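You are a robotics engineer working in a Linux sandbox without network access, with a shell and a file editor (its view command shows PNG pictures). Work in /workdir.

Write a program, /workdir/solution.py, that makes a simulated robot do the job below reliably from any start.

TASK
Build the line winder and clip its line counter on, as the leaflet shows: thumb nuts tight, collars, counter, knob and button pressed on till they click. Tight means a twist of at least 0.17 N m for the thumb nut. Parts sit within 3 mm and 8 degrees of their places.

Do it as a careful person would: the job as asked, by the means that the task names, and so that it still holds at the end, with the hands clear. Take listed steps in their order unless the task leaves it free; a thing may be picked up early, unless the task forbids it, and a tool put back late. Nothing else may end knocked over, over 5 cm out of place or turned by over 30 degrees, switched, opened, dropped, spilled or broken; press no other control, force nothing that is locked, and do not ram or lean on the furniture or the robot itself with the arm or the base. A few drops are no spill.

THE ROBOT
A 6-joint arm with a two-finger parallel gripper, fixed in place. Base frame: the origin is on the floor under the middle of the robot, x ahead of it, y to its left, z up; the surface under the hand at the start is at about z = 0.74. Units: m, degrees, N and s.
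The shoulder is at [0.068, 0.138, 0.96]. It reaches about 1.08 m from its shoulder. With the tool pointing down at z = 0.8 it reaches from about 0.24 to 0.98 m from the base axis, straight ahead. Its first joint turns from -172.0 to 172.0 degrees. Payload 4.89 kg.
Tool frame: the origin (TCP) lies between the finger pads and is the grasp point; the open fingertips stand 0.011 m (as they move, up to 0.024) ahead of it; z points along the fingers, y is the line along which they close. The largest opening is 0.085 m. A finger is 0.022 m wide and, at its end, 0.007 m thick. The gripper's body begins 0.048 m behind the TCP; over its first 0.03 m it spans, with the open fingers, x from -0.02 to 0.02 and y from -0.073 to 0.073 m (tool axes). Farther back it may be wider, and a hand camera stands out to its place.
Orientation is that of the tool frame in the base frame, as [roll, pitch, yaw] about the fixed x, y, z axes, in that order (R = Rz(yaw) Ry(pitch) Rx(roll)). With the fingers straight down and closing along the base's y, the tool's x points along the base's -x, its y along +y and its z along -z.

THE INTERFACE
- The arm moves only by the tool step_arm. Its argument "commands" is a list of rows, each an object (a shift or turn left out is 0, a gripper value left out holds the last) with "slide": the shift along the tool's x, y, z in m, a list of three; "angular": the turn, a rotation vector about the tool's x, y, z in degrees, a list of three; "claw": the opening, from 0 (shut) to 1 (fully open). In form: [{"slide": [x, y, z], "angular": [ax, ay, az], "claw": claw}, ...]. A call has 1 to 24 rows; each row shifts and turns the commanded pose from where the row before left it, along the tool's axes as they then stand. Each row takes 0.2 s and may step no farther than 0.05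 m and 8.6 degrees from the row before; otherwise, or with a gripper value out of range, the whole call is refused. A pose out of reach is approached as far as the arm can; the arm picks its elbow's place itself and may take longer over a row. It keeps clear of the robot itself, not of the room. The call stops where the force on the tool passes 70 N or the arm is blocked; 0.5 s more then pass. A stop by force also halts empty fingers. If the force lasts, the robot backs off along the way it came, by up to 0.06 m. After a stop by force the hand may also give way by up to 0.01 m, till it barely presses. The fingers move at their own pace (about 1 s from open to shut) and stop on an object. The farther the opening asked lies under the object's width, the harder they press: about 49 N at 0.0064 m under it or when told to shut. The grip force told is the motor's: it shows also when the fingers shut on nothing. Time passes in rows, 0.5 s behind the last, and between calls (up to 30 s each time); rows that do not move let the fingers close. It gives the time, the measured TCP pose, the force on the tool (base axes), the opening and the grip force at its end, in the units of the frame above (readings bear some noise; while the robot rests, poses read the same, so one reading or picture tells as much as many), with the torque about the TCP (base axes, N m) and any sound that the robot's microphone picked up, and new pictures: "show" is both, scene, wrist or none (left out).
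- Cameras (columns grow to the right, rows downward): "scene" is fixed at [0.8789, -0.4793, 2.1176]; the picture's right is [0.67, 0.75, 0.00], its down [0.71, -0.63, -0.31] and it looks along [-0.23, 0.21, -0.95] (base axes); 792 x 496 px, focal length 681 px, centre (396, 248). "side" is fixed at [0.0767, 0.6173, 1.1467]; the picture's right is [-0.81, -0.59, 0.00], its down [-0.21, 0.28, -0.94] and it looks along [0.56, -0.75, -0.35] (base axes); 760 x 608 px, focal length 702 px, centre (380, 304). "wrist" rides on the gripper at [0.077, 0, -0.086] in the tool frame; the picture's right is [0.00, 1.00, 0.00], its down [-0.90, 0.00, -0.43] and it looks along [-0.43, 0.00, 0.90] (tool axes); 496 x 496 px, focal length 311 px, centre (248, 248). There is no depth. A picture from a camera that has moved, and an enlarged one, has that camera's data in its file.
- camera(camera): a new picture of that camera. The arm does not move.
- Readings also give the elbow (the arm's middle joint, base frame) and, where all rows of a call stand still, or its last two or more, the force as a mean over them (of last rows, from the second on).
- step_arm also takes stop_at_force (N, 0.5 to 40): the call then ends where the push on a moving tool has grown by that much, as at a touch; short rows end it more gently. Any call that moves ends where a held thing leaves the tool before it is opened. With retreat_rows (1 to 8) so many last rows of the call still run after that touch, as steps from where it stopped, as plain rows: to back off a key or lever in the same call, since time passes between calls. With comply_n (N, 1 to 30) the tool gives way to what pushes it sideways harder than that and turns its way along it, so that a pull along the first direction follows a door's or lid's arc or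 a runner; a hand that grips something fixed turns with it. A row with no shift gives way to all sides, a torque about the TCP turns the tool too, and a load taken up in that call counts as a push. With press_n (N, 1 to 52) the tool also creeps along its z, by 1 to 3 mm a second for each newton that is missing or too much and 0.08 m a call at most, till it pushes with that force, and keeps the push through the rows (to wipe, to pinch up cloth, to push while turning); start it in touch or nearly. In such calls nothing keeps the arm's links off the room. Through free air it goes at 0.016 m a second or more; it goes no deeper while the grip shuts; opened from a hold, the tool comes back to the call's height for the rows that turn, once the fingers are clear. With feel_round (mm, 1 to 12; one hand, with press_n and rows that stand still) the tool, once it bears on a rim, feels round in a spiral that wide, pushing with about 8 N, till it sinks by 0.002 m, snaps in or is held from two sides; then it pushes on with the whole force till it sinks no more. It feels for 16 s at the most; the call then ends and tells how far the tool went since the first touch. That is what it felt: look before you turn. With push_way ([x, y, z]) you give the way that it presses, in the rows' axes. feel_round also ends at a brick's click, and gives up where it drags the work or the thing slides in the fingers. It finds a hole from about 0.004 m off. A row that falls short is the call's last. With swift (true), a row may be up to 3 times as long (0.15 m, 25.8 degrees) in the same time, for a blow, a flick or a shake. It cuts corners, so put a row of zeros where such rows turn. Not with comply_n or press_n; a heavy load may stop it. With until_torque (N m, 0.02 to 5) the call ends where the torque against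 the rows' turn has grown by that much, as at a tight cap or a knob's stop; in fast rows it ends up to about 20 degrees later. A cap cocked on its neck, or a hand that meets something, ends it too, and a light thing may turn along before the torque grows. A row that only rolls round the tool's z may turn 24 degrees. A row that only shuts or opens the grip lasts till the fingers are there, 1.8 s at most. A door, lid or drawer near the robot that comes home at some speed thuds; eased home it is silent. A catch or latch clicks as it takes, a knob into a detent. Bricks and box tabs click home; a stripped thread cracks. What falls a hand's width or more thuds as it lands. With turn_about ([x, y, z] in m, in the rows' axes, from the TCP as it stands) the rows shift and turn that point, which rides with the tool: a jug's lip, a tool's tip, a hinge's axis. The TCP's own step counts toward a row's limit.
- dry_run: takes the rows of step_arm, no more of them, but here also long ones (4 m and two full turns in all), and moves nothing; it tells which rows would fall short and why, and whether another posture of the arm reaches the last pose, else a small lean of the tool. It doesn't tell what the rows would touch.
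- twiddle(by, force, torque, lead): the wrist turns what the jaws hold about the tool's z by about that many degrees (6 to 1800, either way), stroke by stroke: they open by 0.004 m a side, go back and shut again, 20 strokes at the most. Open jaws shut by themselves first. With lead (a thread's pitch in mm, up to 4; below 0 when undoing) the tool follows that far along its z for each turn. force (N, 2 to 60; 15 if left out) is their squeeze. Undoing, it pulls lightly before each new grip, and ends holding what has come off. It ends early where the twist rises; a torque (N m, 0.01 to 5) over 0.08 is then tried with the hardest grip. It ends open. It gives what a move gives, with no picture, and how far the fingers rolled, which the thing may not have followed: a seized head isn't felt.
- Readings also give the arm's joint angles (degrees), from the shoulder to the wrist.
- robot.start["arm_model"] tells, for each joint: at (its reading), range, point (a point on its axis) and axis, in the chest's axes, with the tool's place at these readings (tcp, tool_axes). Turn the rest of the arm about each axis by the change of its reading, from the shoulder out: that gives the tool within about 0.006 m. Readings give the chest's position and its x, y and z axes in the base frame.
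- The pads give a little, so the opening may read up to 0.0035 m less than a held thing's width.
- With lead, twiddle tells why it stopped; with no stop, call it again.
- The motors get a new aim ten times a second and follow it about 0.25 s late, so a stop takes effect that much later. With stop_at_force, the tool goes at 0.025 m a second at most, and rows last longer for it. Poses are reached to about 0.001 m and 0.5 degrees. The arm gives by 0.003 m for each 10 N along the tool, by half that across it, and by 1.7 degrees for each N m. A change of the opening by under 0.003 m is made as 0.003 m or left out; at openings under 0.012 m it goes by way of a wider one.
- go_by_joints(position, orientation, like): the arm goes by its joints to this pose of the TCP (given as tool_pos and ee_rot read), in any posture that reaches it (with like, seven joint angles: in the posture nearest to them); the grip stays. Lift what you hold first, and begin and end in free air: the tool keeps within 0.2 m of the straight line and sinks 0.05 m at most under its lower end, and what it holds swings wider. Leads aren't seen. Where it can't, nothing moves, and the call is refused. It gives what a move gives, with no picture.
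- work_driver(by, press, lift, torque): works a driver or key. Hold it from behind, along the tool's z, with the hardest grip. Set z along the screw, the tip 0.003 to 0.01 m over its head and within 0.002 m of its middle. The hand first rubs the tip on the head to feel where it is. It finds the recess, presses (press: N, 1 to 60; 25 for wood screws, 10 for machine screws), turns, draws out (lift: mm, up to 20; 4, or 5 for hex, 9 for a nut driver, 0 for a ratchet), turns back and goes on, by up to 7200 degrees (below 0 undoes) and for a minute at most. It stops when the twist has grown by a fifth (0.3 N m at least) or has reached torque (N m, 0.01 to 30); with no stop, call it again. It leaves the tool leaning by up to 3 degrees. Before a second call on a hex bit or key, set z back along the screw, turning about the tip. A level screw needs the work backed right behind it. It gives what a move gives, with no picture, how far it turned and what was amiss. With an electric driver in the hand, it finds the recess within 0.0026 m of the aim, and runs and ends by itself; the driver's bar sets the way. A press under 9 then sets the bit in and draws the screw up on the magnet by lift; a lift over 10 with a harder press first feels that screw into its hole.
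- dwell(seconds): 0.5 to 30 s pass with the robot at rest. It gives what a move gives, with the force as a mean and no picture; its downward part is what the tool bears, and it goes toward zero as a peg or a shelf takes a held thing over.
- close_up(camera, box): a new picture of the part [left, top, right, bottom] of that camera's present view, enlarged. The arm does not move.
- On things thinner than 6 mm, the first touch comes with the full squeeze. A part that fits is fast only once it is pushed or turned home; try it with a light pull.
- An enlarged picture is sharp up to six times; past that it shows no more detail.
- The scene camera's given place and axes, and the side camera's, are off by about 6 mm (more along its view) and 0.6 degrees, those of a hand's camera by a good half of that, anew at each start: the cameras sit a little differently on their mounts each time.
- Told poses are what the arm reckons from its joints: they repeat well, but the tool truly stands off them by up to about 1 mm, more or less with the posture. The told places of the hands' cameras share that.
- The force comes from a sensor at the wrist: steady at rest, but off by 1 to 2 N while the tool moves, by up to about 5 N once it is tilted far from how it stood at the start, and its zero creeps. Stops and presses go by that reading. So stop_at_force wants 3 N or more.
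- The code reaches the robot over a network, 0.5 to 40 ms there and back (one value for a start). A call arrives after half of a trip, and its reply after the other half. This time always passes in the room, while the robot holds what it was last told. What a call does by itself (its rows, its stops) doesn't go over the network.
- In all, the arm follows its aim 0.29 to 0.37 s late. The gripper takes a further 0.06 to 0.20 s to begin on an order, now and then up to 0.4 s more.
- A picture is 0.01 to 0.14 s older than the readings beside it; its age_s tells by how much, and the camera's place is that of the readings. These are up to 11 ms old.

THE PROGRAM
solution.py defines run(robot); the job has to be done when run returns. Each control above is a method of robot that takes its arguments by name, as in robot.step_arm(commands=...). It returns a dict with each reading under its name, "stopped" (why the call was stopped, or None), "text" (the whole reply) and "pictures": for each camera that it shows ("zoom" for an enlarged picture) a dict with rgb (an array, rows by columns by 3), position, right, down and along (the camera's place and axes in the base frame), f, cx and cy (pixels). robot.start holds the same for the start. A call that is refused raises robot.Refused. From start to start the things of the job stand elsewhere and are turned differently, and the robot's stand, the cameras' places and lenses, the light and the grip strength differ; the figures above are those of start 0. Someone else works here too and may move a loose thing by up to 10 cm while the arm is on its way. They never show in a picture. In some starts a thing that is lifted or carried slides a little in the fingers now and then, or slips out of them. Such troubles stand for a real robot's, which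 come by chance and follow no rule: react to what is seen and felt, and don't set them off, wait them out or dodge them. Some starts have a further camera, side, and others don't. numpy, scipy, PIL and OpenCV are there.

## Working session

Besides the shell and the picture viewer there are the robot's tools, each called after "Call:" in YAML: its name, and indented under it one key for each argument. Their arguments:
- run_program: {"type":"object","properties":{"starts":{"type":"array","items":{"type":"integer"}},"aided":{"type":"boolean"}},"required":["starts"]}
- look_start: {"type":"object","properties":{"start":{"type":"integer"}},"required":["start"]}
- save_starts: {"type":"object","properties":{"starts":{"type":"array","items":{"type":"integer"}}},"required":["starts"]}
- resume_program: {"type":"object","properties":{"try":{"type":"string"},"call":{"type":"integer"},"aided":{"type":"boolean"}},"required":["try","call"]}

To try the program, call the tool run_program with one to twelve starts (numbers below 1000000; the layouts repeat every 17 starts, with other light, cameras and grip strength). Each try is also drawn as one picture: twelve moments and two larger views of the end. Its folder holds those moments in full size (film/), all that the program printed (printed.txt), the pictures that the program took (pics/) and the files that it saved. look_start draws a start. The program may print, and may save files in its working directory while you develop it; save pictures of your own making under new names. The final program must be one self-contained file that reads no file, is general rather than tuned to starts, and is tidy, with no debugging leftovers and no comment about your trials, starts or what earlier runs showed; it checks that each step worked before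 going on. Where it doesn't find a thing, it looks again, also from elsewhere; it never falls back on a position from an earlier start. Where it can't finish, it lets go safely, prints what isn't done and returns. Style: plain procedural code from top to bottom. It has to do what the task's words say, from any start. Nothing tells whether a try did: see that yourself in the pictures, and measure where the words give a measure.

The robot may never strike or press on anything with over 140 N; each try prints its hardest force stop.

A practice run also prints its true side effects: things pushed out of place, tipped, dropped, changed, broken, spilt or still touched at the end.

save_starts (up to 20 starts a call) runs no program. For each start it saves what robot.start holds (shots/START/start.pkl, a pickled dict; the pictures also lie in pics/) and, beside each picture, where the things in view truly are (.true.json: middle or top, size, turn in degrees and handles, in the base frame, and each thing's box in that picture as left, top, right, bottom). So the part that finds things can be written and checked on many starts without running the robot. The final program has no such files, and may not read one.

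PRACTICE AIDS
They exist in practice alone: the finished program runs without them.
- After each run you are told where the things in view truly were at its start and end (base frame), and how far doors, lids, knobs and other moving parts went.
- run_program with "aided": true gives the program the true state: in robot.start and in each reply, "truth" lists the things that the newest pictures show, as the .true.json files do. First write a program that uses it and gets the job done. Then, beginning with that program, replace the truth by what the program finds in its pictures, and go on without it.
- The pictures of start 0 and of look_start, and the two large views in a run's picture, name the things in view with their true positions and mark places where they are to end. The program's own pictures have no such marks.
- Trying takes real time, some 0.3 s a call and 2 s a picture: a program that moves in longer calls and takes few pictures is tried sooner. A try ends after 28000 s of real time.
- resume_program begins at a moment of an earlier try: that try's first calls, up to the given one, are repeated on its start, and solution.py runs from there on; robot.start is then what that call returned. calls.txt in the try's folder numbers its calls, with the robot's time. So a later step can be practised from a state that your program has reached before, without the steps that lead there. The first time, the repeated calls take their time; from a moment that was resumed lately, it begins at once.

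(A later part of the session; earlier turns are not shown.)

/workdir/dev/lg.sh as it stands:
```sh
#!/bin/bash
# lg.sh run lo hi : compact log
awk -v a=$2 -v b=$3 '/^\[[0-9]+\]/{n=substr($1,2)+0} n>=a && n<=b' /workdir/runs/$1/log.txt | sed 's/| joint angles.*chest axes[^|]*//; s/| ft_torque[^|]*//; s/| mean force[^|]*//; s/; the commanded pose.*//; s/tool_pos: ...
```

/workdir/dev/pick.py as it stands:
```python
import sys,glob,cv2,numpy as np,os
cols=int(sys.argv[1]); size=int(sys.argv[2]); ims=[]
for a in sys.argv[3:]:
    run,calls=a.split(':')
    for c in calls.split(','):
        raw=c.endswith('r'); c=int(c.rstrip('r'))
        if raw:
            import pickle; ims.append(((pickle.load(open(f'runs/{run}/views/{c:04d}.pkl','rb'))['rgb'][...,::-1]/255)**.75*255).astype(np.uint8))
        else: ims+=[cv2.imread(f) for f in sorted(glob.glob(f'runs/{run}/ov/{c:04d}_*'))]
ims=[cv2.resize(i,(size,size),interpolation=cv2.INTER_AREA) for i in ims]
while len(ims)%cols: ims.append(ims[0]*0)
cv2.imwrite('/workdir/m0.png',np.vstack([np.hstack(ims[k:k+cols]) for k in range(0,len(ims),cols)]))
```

```bash
cd /workdir && sed -n '75,112p' runs/024_start98/say.txt | cut -c1-170; echo; sed -n '188,302p' runs/024_start98/say.txt | grep -v -E "identify|as sighted|ways up" | cut -c1-150 | head -56
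```

```text
[195] locate thumb nut 2 fit 0.60 [-0.11  1.17 -0.03] [-0.    0.01 -0.  ]
[199] gripped thumb nut 2 24.0 23.6 [-0.1  0.2  0.4] 40.5
[202] in hand thumb nut 2 fit 0.75 [ 0.05  0.15 -0.01] [0.01 0.25 0.  ]
[203] host thumb nut 2 fit 0.96 [-0.55  0.84 -0.07] [-0.    0.01  0.03]
[206] try 0 0 in 4.67 [-0.36 -0.16 -6.33] [-0.1   0.16  0.  ] [ 3.1  2.3 -2.1]
[207]    slid 6.33 [0.1 0.2 0.9]
[215]    turn 0 6.0 -87 39 False [-0.05, -0.05, 0.0] [-0.3  0.3 -0.1] 28.8
[217]    turn 0 5.6 -87 39 False [-0.07, -0.02, 0.0] [-0.1  0.5 -0.5] 28.3
[219]    turn 0 5.3 -87 39 False [-0.08, -0.03, -0.01] [-0.3  0.6  0. ] 28.8
[221]    turn 0 4.9 -87 39 False [-0.02, 0.0, -0.01] [-0.1  0.2 -0.2] 28.8
[225]    turn 0 4.6 -87 39 False [-0.07, -0.04, -0.01] [-0.3  0.4 -0.6] 28.8
[227]    turn 0 4.2 -87 39 False [-0.01, -0.02, -0.01] [-0.2  0.1 -0.3] 28.8
[230]    turn 0 3.6 -84 36 False [-0.04, -0.03, -0.02] [-0.2  0.2  0.1] 28.8
[232]    turn 0 2.9 -84 36 False [-0.04, -0.02, -0.01] [-0.1  0.2 -0.2] 28.8
[234]    turn 0 2.2 -84 36 False [-0.07, -0.03, -0.01] [-0.2  0.5 -0.2] 28.8
[237]    turn 0 1.9 12 33 False [-0.07, -0.01, -0.01] [-0.1  0.4 -0.4] 28.8
[239]    turn 0 1.5 12 33 False [-0.07, 0.03, -0.01] [ 0.2  0.5 -0.2] 28.8
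[241]    turn 0 1.2 12 33 False [-0.03, -0.04, 0.0] [-0.3  0.2 -0.5] 28.8
[243]    turn 0 0.8 12 33 False [-0.11, -0.04, -0.01] [-0.2  0.7 -0.3] 29.5
[245]    turn 0 0.5 12 33 False [-0.04, -0.06, -0.01] [-0.4  0.2 -0.3] 29.5
[247]    turn 0 0.1 12 33 False [-0.05, -0.03, -0.01] [-0.2  0.3 -0.2] 28.8
[248]    turn 0 -0.2 12 33 False [-0.04, -0.02, -0.02] [-0.1  0.3 -0.2] 28.8
[249]    turn 0 -0.6 12 33 False [-0.08, -0.02, -0.02] [-0.1  0.5 -0.6] 28.3
[250]    turn 0 -0.9 12 33 False [-0.06, 0.0, -0.01] [ 0.   0.4 -0.5] 28.3
[251]    turn 0 -1.3 12 33 False [-0.08, 0.03, -0.02] [ 0.3  0.5 -0.4] 28.8
[252]    turn 0 -1.6 12 33 False [-0.05, -0.08, -0.01] [-0.5  0.3 -0.3] 29.5
[253]    turn 0 -2.0 12 33 False [0.01, -0.03, -0.02] [-0.1 -0.1 -0.9] 29.3
[254]    turn 0 -2.3 12 33 False [-0.05, -0.02, -0.01] [ 0.   0.3 -0.8] 29.3
[256]    turn 1 -2.3 12 33 False [-0.06, -0.04, 0.02] [-0.2  0.5 -0.1] 23.5
[260]    turn 2 -2.3 12 33 False [-0.05, -0.07, 0.01] [-0.3  0.5 -0.3] 24.0
[264]    turn 3 -2.3 12 33 False [0.01, 0.0, 0.01] [ 0.2  0.1 -0.7] 24.0
[268]    turn 4 -2.3 12 33 False [0.0, -0.01, 0.01] [ 0.2  0.3 -0.3] 24.0
[272]    turn 5 -2.3 12 33 False [-0.02, 0.0, 0.01] [-0.1  0.3 -0.5] 24.0
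[276]    turn 6 -2.3 12 33 False [-0.05, -0.04, 0.01] [ 0.   0.4 -0.5] 24.0
[281]    turn 7 -2.3 12 33 False [-0.24, 0.01, 0.04] [ 0.6  0.6 -0.3] 24.0
[285]    turn 8 -2.3 12 33 stopped in row 6: the torque grew by the amount asked; the commanded pose is now the measured one [-0.22, 0.04, -0.19] [0.1 0.2 0.3] 24.0
[289] seated thumb nut 2 fit 0.73 [ 0.23 -0.6   0.83] [-0.44  0.06 -0.  ]
[289] DONE thumb nut 2 662.2 cpu 80

[485] locate counter rail fit 0.97 [-0.15  2.56 -0.08] [-0.   -0.03 -0.01]
[489] gripped counter rail 22.1 21.7 [ 0.  -0.1 -0.3] 40.8
[493] in hand counter rail fit 0.91 [ 0.44  0.18 -0.03] [ 0.09 -0.17  0.27]
[494] host counter rail fit 0.98 [ 0.09  0.05 -0.01] [ 0.   -0.   -0.04]
[496] early touch 11.28
[499] in hand counter rail fit 0.89 [-0.09 -0.3   0.09] [ 0.07 -0.93  0.09]
[500] host counter rail fit 0.98 [0.08 0.19 0.01] [-0.   -0.   -0.03]
[502] early touch 11.27
[508] forget counter rail
[513] made out counter rail fit 0.90 [-259.28 -111.11   -0.5 ] [-0.    0.34 44.57]
[516] locate counter rail fit 0.96 [-0.24  0.79 -0.1 ] [-0.   -0.07  0.16]
[519] gripped counter rail 22.1 21.7 [-0.3  0.3  0.2] 40.7
[522] in hand counter rail fit 0.61 [ 1.35 -0.02  0.54] [0.06 1.16 0.15]
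[522] slid counter rail fit 0.86 [ 0.2  -0.04  3.11] [ 0.35 -0.37  0.45]
[523] host counter rail fit 0.98 [ 0.18  0.   -0.01] [-0.   -0.   -0.03]
[525] early touch 10.56
[528] in hand counter rail fit 0.89 [ 0.31  0.08 -0.22] [ 0.02 -0.55  0.01]
[529] host counter rail fit 0.98 [ 0.06  0.09 -0.01] [ 0.   -0.   -0.04]
[531] early touch 10.59
[537] forget counter rail
[542] made out counter rail fit 0.92 [-259.42 -111.16   -1.58] [-0.41  1.53 44.04]
[545] locate counter rail fit 0.94 [-0.57  0.79 -0.21] [ 0.01 -0.02  0.16]
[549] gripped counter rail 22.1 21.7 [ 0.   0.1 -0.2] 40.8
[550] LOST counter rail time: 1052.5 tool_pos: [0.5325, 0.0526, 0.7944] ee_rot: [-178.3, 0.0, 179.0] force: [-0.3, -0.1, -0.6] ft_torque: [0.0, -0.06,
[552] forget counter rail
[557] made out counter rail fit 1.02 [-259.27 -111.43   -0.67] [-0.34  1.63 46.85]
[560] locate counter rail fit 0.92 [-0.17  0.48 -0.22] [ 0.01 -0.04  0.12]
[563] gripped counter rail 22.1 21.7 [ 0.4 -0.1 -0.3] 41.0
[566] in hand counter rail fit 0.88 [0.39 0.12 0.42] [-0.01 -0.24  0.09]
[567] host counter rail fit 0.97 [ 0.3   0.19 -0.02] [-0.   -0.   -0.02]
[569] early touch 10.9
[572] in hand counter rail fit 0.94 [-0.08 -0.33  0.19] [ 0.01 -0.86 -0.05]
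[573] host counter rail fit 0.98 [ 0.1  -0.05 -0.03] [ 0.   -0.   -0.01]
[575] early touch 10.72
[581] forget counter rail
[586] made out counter rail fit 0.94 [-259.79 -110.06   13.  ] [  68.29 -164.6     0.97]
[589] locate counter rail fit 0.44 [-5.47 -0.29 -0.02] [0.   0.01 0.49]
[589] forget counter rail
[597] made out counter rail fit 1.03 [-260.   -110.35   -0.39] [  -2.09   -0.41 -135.03]
[600] locate counter rail fit 0.91 [-0.63  0.46 -0.24] [ 0.01 -0.03  0.15]
[604] gripped counter rail 22.1 21.7 [ 0.2  0.2 -0.2] 40.2
[607] in hand counter rail fit 0.88 [-0.12  0.04  0.16] [-0.02 -0.58  0.05]
[608] host counter rail fit 0.98 [ 0.34 -0.24  0.01] [-0.   -0.   -0.05]
[610] early touch 11.31
[613] in hand counter rail fit 0.93 [ 0.35 -0.24 -0.01] [ 0.02 -1.6  -0.11]
[614] host counter rail fit 0.97 [0.07 0.11 0.01] [ 0.   -0.   -0.03]
[616] early touch 11.14
[622] forget counter rail
[627] made out counter rail fit 1.01 [-259.68 -111.74   -0.87] [-0.34  1.63 44.92]
[630] locate counter rail fit 0.91 [-0.49  0.55 -0.2 ] [ 0.01 -0.04  0.15]
[633] gripped counter rail 22.1 21.7 [-0.1 -0.1 -0.3] 40.8
[636] in hand counter rail fit 0.89 [ 0.48 -0.07  0.35] [-0.03 -0.3   0.02]
[637] host counter rail fit 0.97 [0.   0.13 0.01] [-0.   -0.   -0.04]
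[639] early touch 10.74
[642] in hand counter rail fit 0.93 [ 0.29  0.08 -0.1 ] [ 0.03 -2.65 -0.08]
[643] host counter rail fit 0.98 [0.14 0.1  0.01] [-0.   -0.   -0.05]
```

```bash
cd /workdir && sed -n '505,513p' runs/024_start98/say.txt | cut -c1-210; dev/lg.sh 024_start98 1148 1161 200; grep -n "line counter" runs/024_start98/say.txt | head -12 | cut -c1-150; python3 dev/pick.py 3 496 024_start98:$(grep "identify line counter" runs/024_start98/say.txt | head -1 | sed 's/\].*//; s/\[//'),1162,1194
```

```text
[1145]    turn 0 -1.7 63 69 False [0.13, -0.01, -0.02] [ 0.2 -1.1 -0.8] 28.8
[1146]    turn 0 -1.8 63 69 False [0.1, -0.04, -0.02] [ 0.  -0.9 -0.9] 28.8
[1147]    turn 0 -1.9 63 69 False [0.11, 0.02, -0.02] [ 0.4 -0.9 -1.1] 28.8
[1148]    turn 0 -2.0 63 69 False [0.06, -0.01, -0.01] [ 0.3 -0.6 -0.9] 28.8
[1150]    turn 1 -2.0 63 69 False [0.07, 0.06, 0.02] [ 0.8 -0.6 -0.6] 24.0
[1154]    turn 2 -2.0 63 69 False [0.05, 0.01, 0.01] [ 0.5 -0.5 -0.9] 24.0
[1158]    turn 3 -2.0 63 69 False [0.04, 0.06, 0.01] [ 0.5 -0.5 -0.7] 24.0
[1162] seated thumb nut 4 fit 0.72 [0.22 0.01 1.62] [ 0.14 -0.13  0.  ]
[1162] DONE thumb nut 4 3366.8 cpu 246
[1148] s{ 24, 'until_torque': 0.1}    time: 3351.3 | [0.6806, 0.1681, 0.7965] | [180.0, -0.2, 120.0] | force: [0.3, -0.6, -0.9] | w: 0.0288 | gf: 0.1 
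##    turn 0 -2.0 63 69 False [0.06, -0.01, -0.01] [ 0.3 -0.6 -0.9] 28.8
[1149] s{ 1}    time: 3352.2 | [0.6807, 0.1681, 0.7934] | [180.0, -0.2, 120.0] | force: [0.6, -1.1, -1.0] | w: 0.0288 | gf: 0.0 
[1150] s{ 3, 'until_torque': 0.25}    time: 3353.8 | [0.6808, 0.1681, 0.7934] | [-180.0, -0.2, 114.2] | force: [0.8, -0.6, -0.6] | w: 0.024 | gf: 40.6 
##    turn 1 -2.0 63 69 False [0.07, 0.06, 0.02] [ 0.8 -0.6 -0.6] 24.0
[1151] s{ 1}    time: 3354.9 | [0.6808, 0.1681, 0.7935] | [-180.0, -0.2, 114.2] | force: [0.4, -0.5, -0.5] | w: 0.0288 | gf: 0.1 
[1152] s{ 1}    time: 3355.8 | [0.6808, 0.1681, 0.7935] | [180.0, -0.2, 119.9] | force: [0.2, -1.1, -0.5] | w: 0.0288 | gf: 0.0 
[1153] s{ 1}    time: 3356.7 | [0.6808, 0.1682, 0.7935] | [-179.9, 0.3, 119.9] | force: [0.8, -0.8, -0.6] | w: 0.0288 | gf: 0.0 
[1154] s{ 3, 'until_torque': 0.25}    time: 3358.4 | [0.6808, 0.1682, 0.7935] | [-179.8, 0.3, 114.2] | force: [0.5, -0.5, -0.9] | w: 0.024 | gf: 41.3 
##    turn 2 -2.0 63 69 False [0.05, 0.01, 0.01] [ 0.5 -0.5 -0.9] 24.0
[1155] s{ 1}    time: 3359.5 | [0.6808, 0.1682, 0.7935] | [-179.8, 0.3, 114.2] | force: [0.6, -0.7, -0.4] | w: 0.0288 | gf: 0.1 
[1156] s{ 1}    time: 3360.4 | [0.6808, 0.1682, 0.7935] | [-179.8, 0.3, 120.1] | force: [0.7, -0.9, -0.6] | w: 0.0288 | gf: 0.1 
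[1157] s{ 1}    time: 3361.2 | [0.6809, 0.1675, 0.7931] | [179.7, 0.0, 120.1] | force: [0.7, -0.7, -0.7] | w: 0.0288 | gf: 0.0 
[1158] s{ 3, 'until_torque': 0.25}    time: 3362.9 | [0.6808, 0.1676, 0.793] | [179.7, 0.0, 114.2] | force: [0.5, -0.5, -0.7] | w: 0.024 | gf: 41.1 
##    turn 3 -2.0 63 69 False [0.04, 0.06, 0.01] [ 0.5 -0.5 -0.7] 24.0
[1159] s{ 1}    time: 3364.0 | [0.6808, 0.1676, 0.793] | [179.7, 0.0, 114.2] | force: [0.1, -0.6, -0.7] | w: 0.0288 | gf: 0.0 
[1160] s{ 2}    time: 3365.1 | [0.6809, 0.1674, 0.8325] | [179.7, 0.0, 114.2] | force: [0.5, -0.8, -1.1] | w: 0.0288 | gf: 0.1 
[1161] s{ 1}    time: 3366.8 | [0.6809, 0.1674, 0.833] | [179.7, 0.0, 114.2] | force: [0.2, -0.7, -0.9] | w: 0.0852 | gf: 0.0 

3:[30] identify line counter fit 0.43 [ -79.52 -167.94   -0.08] [-0.    0.03 66.96]
522:[1186] locate line counter fit 0.41 [ 6.74 -1.87  0.07] [0.06 0.   3.23]
523:[1186] forget line counter
524:[1190] identify line counter fit 0.53 [ -79.07 -182.51   -0.08] [-0.03  0.01 70.3 ]
525:[1194] as sighted line counter fit 0.70 [ -78.24 -183.44   -2.09] [-0.59  0.11 70.46]
526:[1194] made out line counter fit 0.76 [ -78.24 -183.44   -2.09] [-0.59  0.11 70.46]
527:[1197] locate line counter fit 0.71 [-0.55 -1.36  0.07] [-0.13 -0.02 -0.27]
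528:[1201] gripped line counter 36.7 35.6 [ 0.7 -0.5  0. ] 40.7
529:[1205] in hand line counter fit 0.75 [0.46 0.01 0.21] [ 0.01 -0.69  0.25]
530:[1206] host line counter fit 0.91 [0.23 0.12 0.12] [ 0.   -0.01 -0.25]
537:[1220] pushed line counter -0.57 True
538:[1222] seated line counter fit 0.84 [0.72 0.37 0.04] [-0.08  0.12 -0.3 ]
```

View /workdir/m0.png

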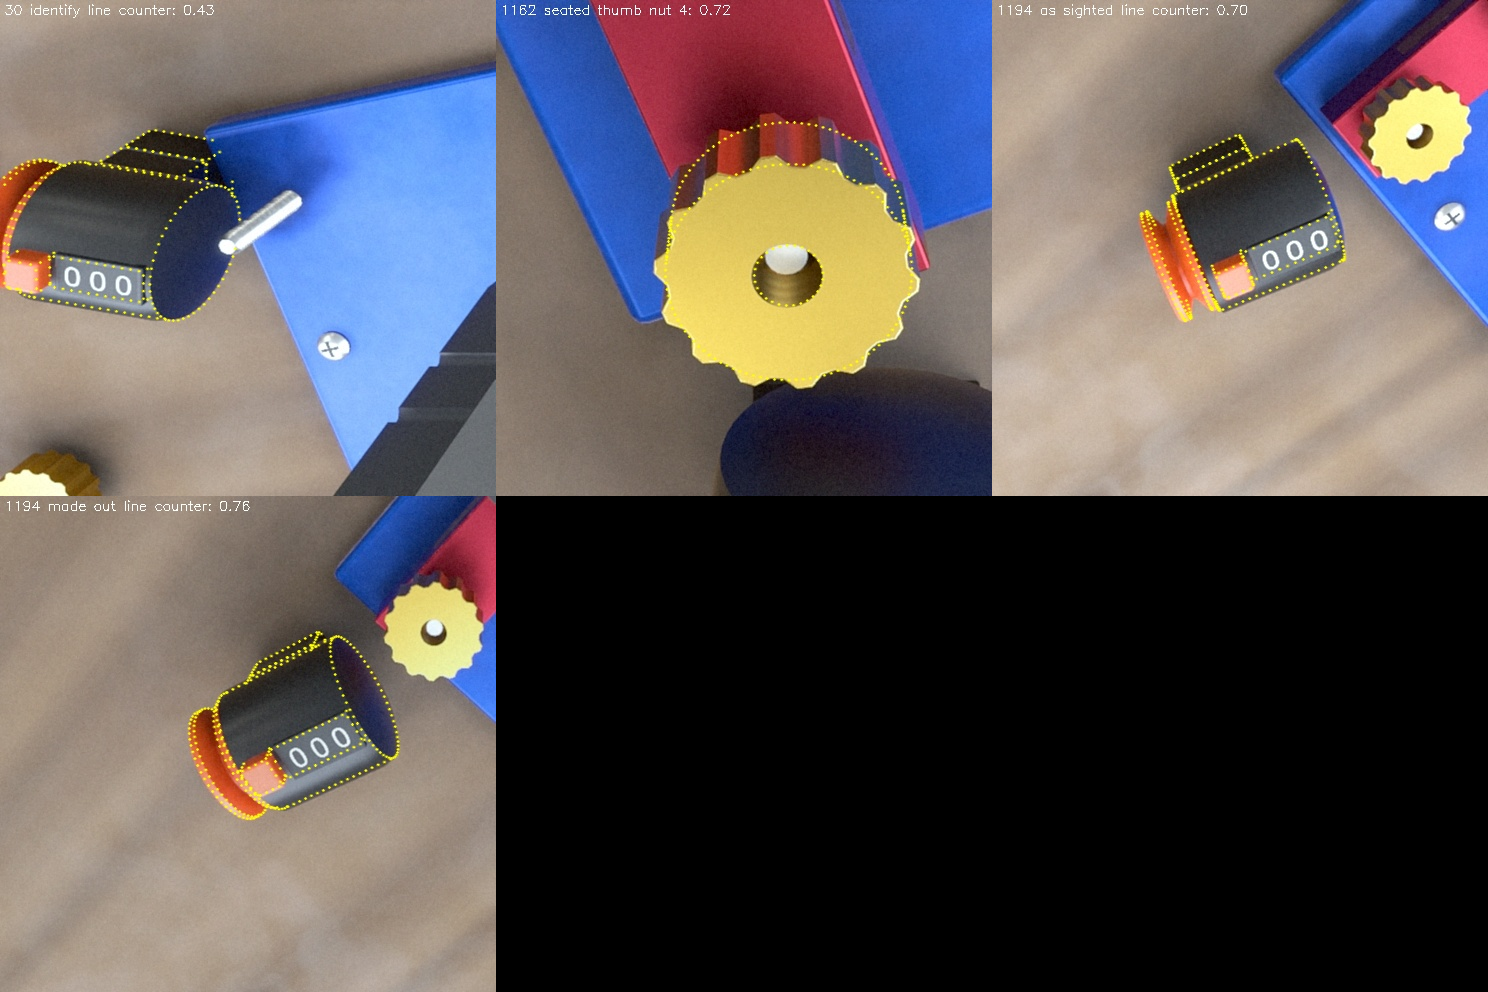

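```bash
cd /workdir; wc -l src/*; cat src/h_mount.py
```

```text
  212 src/a_geometry.py
   63 src/b_parts.py
  281 src/c_arm.py
  193 src/d_vision.py
  119 src/e_base.py
  395 src/f_survey.py
  195 src/g_grip.py
  461 src/h_mount.py
 1919 total
# ---------------------------------------------------------------- mounting

# part, what it goes on, its seat there, the way it goes on, how far from the first touch to the seat
STEPS = [
    ("axle upright", "base", shift(19.6, 22.2, 10), -Z, 19),
    ("thumb nut 1", "base", shift(-36.4, 22.2, 17.9), -Z, 11),
    ("thumb nut 2", "base", shift(75.6, 22.2, 17.9), -Z, 11),
    ("brake hub", "axle upright", shift(0, -12, 57.9), Y, 112.3),
    ("felt washer", "axle upright", shift(0, -22, 57.9), Y, 100.5),
    ("braid spool", "axle upright", shift(0, -53, 57.9), Y, 92.4),
    ("brass spacer", "axle upright", shift(0, -89, 57.9), Y, 38.3),
    ("axle collar", "axle upright", shift(0, -106, 57.9), Y, 19.4),
    ("drive disc", "base", shift(-17.5, 105.1, 47.6) @ turn(Z, -90), X, 82.9),
    ("take-up spool", "base", shift(-49.6, 105.1, 47.6) @ turn(Z, -90), X, 72.8),
    ("shaft collar", "base", shift(-84.5, 105.1, 47.6) @ turn(Z, -90), X, 18),
    ("counter rail", "base", shift(-72.4, -80, 10), -Z, 25),
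    ("thumb nut 3", "base", shift(-72.4, -27, 23.8), -Z, 11),
    ("thumb nut 4", "base", shift(-72.4, -133, 23.8), -Z, 11),
    ("counter shoe", "counter rail", shift(0, 0, 13.7), -Z, 8.7),
    ("line counter", "counter shoe", shift(0, 0, 11.8), -Z, 9.6),
    ("tool block", "base", shift(59.4, 105.1, 71.7), -Z, 7.8),
    ("line guide", "base", shift(-78.4, 48.2, 10), -Z, 17.4),
    ("speed knob", "base", shift(13.4, 124.1, 71.7), -Z, 8.5),
    ("jog button", "base", shift(13.4, 84.1, 73), -Z, 5.7),
]
CLICKING = ("axle collar", "shaft collar", "line counter", "speed knob", "jog button")
SOFT = "felt washer"  # goes oval in a firm grip, and springs back slowly from the first touch
FLAT = (3, 3, 0.15, 0.1, 0.1, 4)


def locate(name, radius, turns=(0,)):
    """Look at where a part should lie and note where it does. Tells whether it is there."""
    shape, pose = shape_of(name), things[name]
    view = photo(corners(shape, pose, radius + 2))
    others, middle = bodies((name,)), middle_of(shape, pose)
    guesses = [nudged(pose, (0, 0, 0, 0, 0, angle), shift(*middle)) for angle in turns]
    found = [refine(shape, guess, [view], FLAT, others) for guess in search(shape, guesses, view, radius, others)]
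    pose, fit = max(found, key=lambda one: one[1], default=(pose, 0))
    report("locate", name, view, shape, pose, fit, others, things[name])
    if fit > 0.45:
        things[name] = pose
    return fit > 0.45


def take(name, grip, width, pick):
    """Pick a part up. Tells whether it is in the hand."""
    set_fingers(gap_for(width))
    expected = things[name]
    stands = [pick @ shift(0, 0, -45)]
    if in_sight(name, expected, stands[0]) < 0.6:
        stands += viewpoints(middle_of(shape_of(name), expected), 160 + size_of(shape_of(name)), shares=(1, 1.3))
    travel(max(stands, key=lambda stand: min(0.7, in_sight(name, expected, stand))))
    if not locate(name, 6, (-6, -3, 0, 3, 6) if kind_of(name) not in ROUND else (0,)):
        forget(name)
        return False
    pick = things[name] @ inv(expected) @ pick
    if apart(state["aim"], stands[0])[0] > 1:
        travel(pick @ shift(0, 0, -45))
    settle(pick @ shift(0, 0, -25))
    if follow([pick], stride=5, stop_at_force=7):
        set_fingers(width - 3 if name == SOFT else 0)
        if name == SOFT:
            drive([{}] * 6)
        say("gripped", name, opening(), width, force(), state["reply"]["grasp_force"])
        if -4 < opening() - width < 3 and state["reply"]["grasp_force"] > 2:
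            state.update(held=name, width=opening(), grip=inv(tool()) @ pick @ grip)
            state["grip"][1, 3] = grip[1, 3]
            follow([moved(pick, 28 * Z)], stride=12)
            return True
        set_fingers(gap_for(width))
    state["balked"].append(pick)
    follow([pick @ shift(0, 0, -45)])
    for other in loose():
        if other != name and distance_to(shape_of(other), carry(inv(things[other]), [pick[:3, 3]]))[0] < 45:
            locate(other, 14)
    forget(name, things[name])
    return False


def look_in_hand():
    """See how the part sits between the fingers: as gripped, or slid down the pads and swung. Tells if it was made out."""
    name, hand = state["held"], tool()
    squash = hand @ np.diag([1, opening() / 35.4 if name == SOFT else 1, 1, 1]) @ inv(hand)
    shape, pose = shape_of(name), squash @ hand @ state["grip"]
    down = unit(hand[2, 1] * hand[:3, 1] - Z)
    view = photo(np.vstack([corners(shape, moved(pose, slid * down), 5) for slid in (0, 8)]))
    pads = carry(hand, (0, 0, tip_length(opening()) - 8))
    pivot = frame(pads, np.cross(hand[:3, 1], down), down)
    found, fit = refine(shape, pose, [view], (0.8, 0.3, 0.2, 0.2, 0.8, 0.3), (), pivot)
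    report("in hand", name, view, shape, found, fit, [], pose, pivot)
    best = fit + np.interp(norm(carry(found @ inv(pose), pads) - pads), (1.5, 2.5), (0.1, -0.3)), found
    guesses = [moved(nudged(pose, (0, 0, 0, 0, angle, 0), pivot), 7 * down) for angle in range(-36, 37, 3)]
    for guess in search(shape, guesses, view, 8, plane=(down, 0 * down)):
        swing = apart(guess, pose)[1]
        other, fit = refine(shape, guess, [view], (0.15 + swing / 15, 0.3, 2, 0.5, 3, 0.3), (), pivot)
        best = max(best, (fit - swing / 300, other), key=lambda one: one[0])
    if best[1] is not found:
        report("slid", name, view, shape, best[1], best[0], [], pose, pivot)
    if best[0] > 0.55:
        state["grip"] = inv(squash @ hand) @ best[1]
    return best[0] > 0.55


def mouth(name, seat, way, run_in):
    """A box round the place where the part first meets what it goes on."""
    low, high = bounds(shape_of(name))
    if name in RINGS:
        return [box((0, 0, 0), (24, 44, 12))], moved(seat, way * (high[1] - run_in + 14))
    return [box((0, 0, run_in / 2), (min(high[0] - low[0], 20) if name != "axle upright" else 130, high[1] - low[1], run_in))], seat


def vantage(name, host, region, way, entry):
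    """The tool pose near the entry from which the camera sees the most of a region of the host, past the held part."""
    others, load = bodies((name, host)), carry(state["grip"], skin(shape_of(name), 6))
    best = -1, moved(entry, 20 * Z)
    for aside, up, back in itertools.product((0, -15, -30, -45, 30), (12, 25, 45), (0, 12) if name in RINGS else (0,)):
        pose = moved(entry, aside * unit(entry[:3, 0] * (1, 1, 0)) + up * Z - back * way)
        if reachable(pose) and min(room(pose, opening(), (name,), load), room(moved(pose, -8 * Z), opening(), (name,), load)) > 3:
            view = dict(state["wrist"], pose=pose @ CAMERA,
                        hand=[(pose @ part, body) for part, body in hand_bodies(opening())[:-1]])
            points = visible_edges(shape_of(host), things[host], view, others + [(pose @ state["grip"], shape_of(name))], 1.5)[0]
            shown = (distance_to(region[0], carry(inv(region[1]), points)) < 2).sum()
            best = max(best, (shown * (1 - (abs(aside) + up + back) / 300), pose), key=lambda one: one[0])
    return best[1]


def sight_host(name, host, region):
    """How far the host is off its noted pose, as seen from this posture of the arm."""
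    view = photo(corners(*region, 10))
    others = bodies((name, host)) + [(tool() @ state["grip"], shape_of(name))]
    pivot = frame(region[1][:3, 3], things[host][:3, 0], things[host][:3, 2])
    found, fit = refine(shape_of(host), things[host], [view], (0.8, 0.8, 0.3, 0.05, 0.05, 0.25), others, pivot)
    report("host", name, view, shape_of(host), found, fit, others, things[host], pivot)
    return found @ inv(things[host])


def upright_as(pose, seat, name):
    """The seat turned, as far as the part's symmetry allows, to lie nearest to a pose."""
    if name in RINGS or kind_of(name) in ROUND:
        axis = seat[:3, 1 if name in RINGS else 2]
        own = pose[:3, 1 if name in RINGS else 2]
        axis = axis * np.sign(axis @ own)
        return shift(*seat[:3, 3]) @ turn(unit(np.cross(own, axis)), angle_between(own, axis)) @ shift(*-pose[:3, 3]) @ pose
    return min((seat @ same for same in alike(name)), key=lambda one: apart(one, pose)[1])


def gone(goal, way):
    """How far the tool still is from the goal along the way."""
    return (goal[:3, 3] - tool()[:3, 3]) @ way


def slide_home(goal, way, beyond, push=8):
    """Go on along the way until the goal or a stop that lasts, easing any side load. Tells how far is left."""
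    for _ in range(6):
        before, resting = gone(goal, way), force()
        end = moved(state["aim"], way * ((goal - state["aim"])[:3, 3] @ way + beyond))
        if follow([end], stride=5, stop_at_force=push) or gone(goal, way) < 1 or before - gone(goal, way) < 1:
            break
        side = force() - resting
        say("   slide stop", gone(goal, way), side)
        follow([moved(state["aim"], np.clip(0.15 * (side - way * (side @ way)), -1, 1) - way)])
    say("   slid", gone(goal, way), force())
    return gone(goal, way)


def put_on(name, host, seat, way, run_in, place):
    """Set the held part on as far as it goes easily. Gives the seat as seen from here, or None if it won't go on."""
    region = mouth(name, seat, way, run_in)
    for tries in (((0, 0), (1, 0), (-1, 0), (0, 1), (0, -1)), ((0, 0), (1, 1), (-1, -1), (1, -1), (-1, 1), (2, 0), (-2, 0))):
        travel(vantage(name, host, region, way, moved(place, -way * (run_in + 4))))
        if not look_in_hand():
            return None
        seen = sight_host(name, host, region) @ seat
        place = upright_as(tool() @ state["grip"], seen, name) @ inv(state["grip"])
        clear = [short for short in shorts(name) if room(moved(place, -way * short), gap_for(state["width"]), (name,)) > 0]
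        if not clear or not reachable(place, -3):
            return None
        short = clear[0] and min(clear[0] + 3, run_in - 6)
        across, entry = unit(place[:3, 1] - way * (place[:3, 1] @ way)), moved(place, -way * (run_in + 5))
        follow([moved(entry, Z * max(0, tool()[2, 3] - entry[2, 3]))], stride=25)
        if not follow([entry], stride=5, stop_at_force=6):
            say("early touch", gone(entry, -Z))
            follow([moved(state["aim"], 12 * Z)])
            continue
        for a, b in tries:
            aimed = moved(place, a * np.cross(across, way) + b * across)
            entry = moved(aimed, -way * (run_in + 5))
            settle(entry)
            follow([moved(aimed, -way * (run_in - 4))], stride=4, stop_at_force=8)
            say("try", a, b, "in", run_in - gone(place, way), brief(tool(), place), force())
            if gone(place, way) < run_in - 2.3:
                slide_home(moved(aimed, -way * short), way, 0 if short else 1)
                return seen
            follow([entry])
    return None


def draw_back():
    """Draw the hand straight back, and up if that is not enough, until the fingers can open and shut freely."""
    def free(pose):
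        return min(room(pose, 0), room(pose, 50), room(pose, OPEN)) > 7

    poses = [state["aim"] @ shift(0, 0, -back) for back in range(40, 150, 10)]
    poses = [pose for pose in poses if reachable(pose, -3)] or poses[:1]
    follow([next(filter(free, poses), poses[-1])], stride=20)
    if not free(state["aim"]):
        with contextlib.suppress(Blocked):
            travel(raised(state["aim"], 180, 30))


def let_go():
    """Open the fingers a little and draw them back."""
    name = state["held"]
    things[name], state["held"] = tool() @ state["grip"], None
    set_fingers(gap_for(state["width"]))
    draw_back()


def press(name, way):
    """Push along a way: gently, or ever harder until it clicks if the part is one that does."""
    for push in (18, 35, 52) if name in CLICKING else (12,):
        if state["clicked"]:
            return
        drive([{}] * 8, press_n=push, push_way=(way @ state["aim"][:3, :3]).tolist())
        say("   press", push, force(), tool()[:3, 3], state["reply"]["stopped"], state["clicked"])


def push_ring(name, seat, way):
    """Push a ring home with the fingers astride its axle. Tells how far short it stays."""
    reach = bounds(shape_of(name))[1][1] + 11
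    behind = (seat - things[name])[:3, 3] @ way + 4
    astride = inv(frame((0, -reach, tip_length(12) - 4), Y, -Z))
    level = frame(seat[:3, 3], np.cross(way, Z), Z)
    poses = [level @ turn(Y, lean) @ inv(astride) @ turn(Z, half) for lean in (0, 15, -15) for half in (0, 180)]
    poses = [pose for pose in poses if reachable(pose, 2) and room(moved(pose, -way * behind), 12, (name,)) > 0.5]
    if not poses:
        raise Stuck(f"there is no room to push the {name} home")
    goal = min(poses, key=lambda pose: apart(pose, tool())[1])
    start = moved(goal, -way * behind)
    set_fingers(12)
    travel(start @ shift(0, 0, -30))
    if not follow([start], stride=5, stop_at_force=6):
        draw_back()
        return behind + 4
    slide_home(goal, way, 3, 6)
    if name in CLICKING or gone(goal, way) > 1.5:
        press(name, way)
    left = gone(goal, way)
    state["aim"] = moved(goal, -way * left)
    follow([moved(state["aim"], -way * 4)])
    draw_back()
    return left


def press_down(name, seat):
    """Press a part down with the shut fingertips. Tells how far short it stays."""
    points = skin(shape_of(name), 2)
    top = (8.5, 0, 51.7) if name == "line counter" else (0, 0, points[np.hypot(points[:, 0], points[:, 1]) < 6, 2].max())
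    angles = (90, -90) if name == "line counter" else range(0, 360, 30)
    poses = [seat @ shift(*top) @ turn(Z, angle) @ turn(X, 180) @ shift(0, 0, -tip_length(0)) for angle in angles]
    poses = [pose for pose in poses if reachable(pose, 2) and room(pose, 0, (name,)) > 1]
    if not poses:
        raise Stuck(f"there is no room to press the {name} home")
    goal = min(poses, key=lambda pose: apart(pose, tool())[1])
    set_fingers(0)
    travel(moved(goal, 14 * Z))
    follow([moved(goal, -1.5 * Z)], stride=5, stop_at_force=6)
    say("   touch", gone(goal, -Z))
    press(name, -Z)
    left = gone(goal, -Z)
    state["aim"] = moved(goal, left * Z)
    follow([moved(goal, 40 * Z)])
    return left


def roll_rows(angle, pace):
    count = int(np.ceil(abs(angle) / pace))
    return [{"angular": [0, 0, angle / count]} for _ in range(count)]


def tighten(name, seat):
    """Run a nut down its stud stroke by stroke and tighten it. Tells whether the twist was reached."""
    gap, rolls = 29, np.arange(-162, 163, 3)

    def hand(height, roll):
        return rolled(seat[:3, 3] + (height + 9 + tip_length(24)) * Z, -Z, roll)

    def free_rolls(height):
        clear = [room(hand(height, roll), gap, (name,)) > 1.3 for roll in rolls]
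        runs = [list(run) for is_clear, run in itertools.groupby(range(len(rolls)), clear.__getitem__) if is_clear]
        return [(rolls[run[0]], rolls[run[-1]]) for run in runs]

    last = max(free_rolls(-3), key=lambda run: min(run[1] - run[0], 240) - abs(run[0] + run[1]) / 100, default=None)
    if last is None:
        raise Stuck(f"there is no room to turn the {name}")
    height, middle = max(0, things[name][2, 3] - seat[2, 3]), (last[0] + last[1]) / 2
    set_fingers(gap)
    travel(hand(height + 25, middle))
    if not follow([hand(height, middle)], stride=5, stop_at_force=7):
        return False
    shut, slack, snug, twist = [{"claw": 0}], [{"claw": gap / OPEN}], 0, 0.25
    for _ in range(60):
        depth = -3 if snug else max(height - 0.7, 0)
        low, high = last if snug else next((run for run in free_rolls(depth) if run[0] <= middle <= run[1]), last)
        low, high = max(low, middle - 120), min(high, middle + 120)
        sweep = min(high - low, 60) if snug else high - low
        if abs(back := low - posture(state["aim"])[1]) > 1:
            drive(roll_rows(back, 24))
            state["aim"] = state["aim"] @ turn(Z, back)
        settle(hand(depth, low))
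        if snug:
            rows = shut + roll_rows(sweep, 3)
        else:
            stroke = shut + roll_rows(sweep, 24) + slack + roll_rows(-sweep, 24)
            rows = stroke * (count := 24 // len(stroke))
            height -= count * sweep / 360
        stopped = drive(rows, until_torque=twist if snug else 0.1)
        say("   turn", snug, round(height, 1), low, high, stopped, state["reply"]["ft_torque"], force(), opening())
        if stopped or snug:
            state["aim"] = tool()
            set_fingers(gap)
        if snug and stopped and "torque" in stopped:
            break
        snug += bool(snug or stopped or height < -2)
        twist = 0.25 if snug < 4 else 0.2
        if snug > 14:
            break
    draw_back()
    return 0 < snug <= 14


def set_down():
    """Set the held part down on a free place of the bench."""
    name = state["held"]
    for place, rest in itertools.product(free_places()[:4], rests(name)):
        if (pose := rest_pose(name, rest, state["grip"], state["width"], place)) is not None:
            travel(moved(pose, 35 * Z))
            follow([moved(pose, -4 * Z)], stride=5, stop_at_force=5)
            if gone(pose, -Z) < 20:
                follow([moved(state["aim"], Z)])
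                let_go()
                forget(name, things[name])
                return
            follow([moved(pose, 35 * Z)])
    raise Stuck(f"there is no place to set the {name} down")


def seated(name, seat, way):
    """Look at a part at its seat, from where the hand is. Tells whether it is there."""
    set_fingers(OPEN)
    shape, pose, others = shape_of(name), upright_as(things[name], seat, name), bodies((name,))
    view = photo(corners(shape, pose, 5))
    found, fit = refine(shape, pose, [view], (1.5, 1.5, 1, 0.5, 0.5, 1), others)
    report("seated", name, view, shape, found, fit, others, pose)
    return fit > 0.4 and abs((found - pose)[:3, 3] @ way) < 2.8 and apart(found, pose)[0] < 4 and apart(found, pose)[1] < 6


def hangs_on(name, seat, way, run_in):
    """Look whether a part is on its way to its seat, near where it was last, and note how far it has got."""
    left = float(np.clip((seat - things[name])[:3, 3] @ way, 0, run_in))
    shape, pose, others = shape_of(name), moved(upright_as(things[name], seat, name), -way * left), bodies((name,))
    if apart(pose, things[name])[0] > 25:
        return False
    set_fingers(OPEN)
    view = photo(corners(shape, pose, 16))
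    pivot = frame(pose[:3, 3], unit(np.cross(way, X + Y + Z)), way)
    for guess in search(shape, [pose], view, min(run_in, 20), others, plane=(way, 0 * way)):
        found, fit = refine(shape, guess, [view], (0.5, 0.5, 2, 2, 2, 0.5), others, pivot)
        report("hangs", name, view, shape, found, fit, others, pose)
        further = (found - pose)[:3, 3] @ way
        if fit > 0.55 and -3 < left - further < run_in - 1 and apart(found, moved(pose, way * further))[0] < 2.5:
            things[name] = moved(pose, way * further)
            return True
    return False


def fasten(name, seat, way):
    """Bring a part that has been set on to its end: push it home, click it in or tighten it. Tells whether it is."""
    left = (seat - things[name])[:3, 3] @ way
    if kind_of(name) == "thumb nut":
        return tighten(name, seat)
    for _ in range(2):
        if left >= 2.5 or not (state["clicked"] if name in CLICKING else left < 1.5):
            left = push_ring(name, seat, way) if name in RINGS else press_down(name, seat)
            things[name] = moved(upright_as(things[name], seat, name), -way * left)
            say("pushed", name, left, state["clicked"])
    return state["clicked"] and left < 3 if name in CLICKING else left < 2.2


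def bring(name, host, seat, way, run_in):
    """Try once to set a part on; one that can't go straight to its seat goes to a free place first.

    Gives the seat, as seen from there, if the part is on."""
    if name not in things:
        find(name)
    lay, plan = things[name], plan_grip(name, seat, way, run_in)
    grip, width, pick = plan[:3] if plan else plan_aside(name)
    try:
        with contextlib.suppress(Blocked):
            state["clicked"] = False
            if not take(name, grip, width, pick):
                return None
            if plan and (seen := put_on(name, host, seat, way, run_in, plan[3])) is not None:
                let_go()
                return seen
        if state["held"]:
            set_down()
        else:
            state["balked"].append(pick)
    except Lost:
        say("LOST", name, state["reply"]["text"][:200].replace("\n", " "))
        let_go()
        if hangs_on(name, seat, way, run_in):
            return seat
        forget(name, lay)
    return None


def mount(name, host, seat, way, run_in):
    """Do one step of the leaflet."""
    seat, way = things[host] @ seat, things[host][:3, :3] @ way
    state["balked"], state["sighted"], seen = [], [], None
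    for _ in range(14):
        if seen is None:
            seen = bring(name, host, seat, way, run_in)
        elif fasten(name, seen, way) and seated(name, seen, way):
            things[name] = seen
            state["mounted"].append(name)
            return
        elif not hangs_on(name, seen, way, run_in):
            forget(name)
            seen = None
    raise Stuck(f"the {name} would not go on")


def stand_clear():
    """Set down what the hand may still hold, and take the hand up and away from the work."""
    with contextlib.suppress(Stuck, Lost):
        if state["held"]:
            set_down()
    if state["held"]:
        let_go()
    with contextlib.suppress(Stuck):
        travel(raised(state["aim"], 250, 90))


def run(robot):
    begin(robot)
    try:
        find_leaflet([find_base()])
        feel_bench()
        calibrate()
        survey()
        for step in STEPS:
            mount(*step)
        print("The line winder is built.")
    except (Stuck, robot.Refused) as trouble:
        print(f"Stopped: {trouble}. Not done:", ", ".join(step[0] for step in STEPS if step[0] not in state["mounted"]))
    stand_clear()
```

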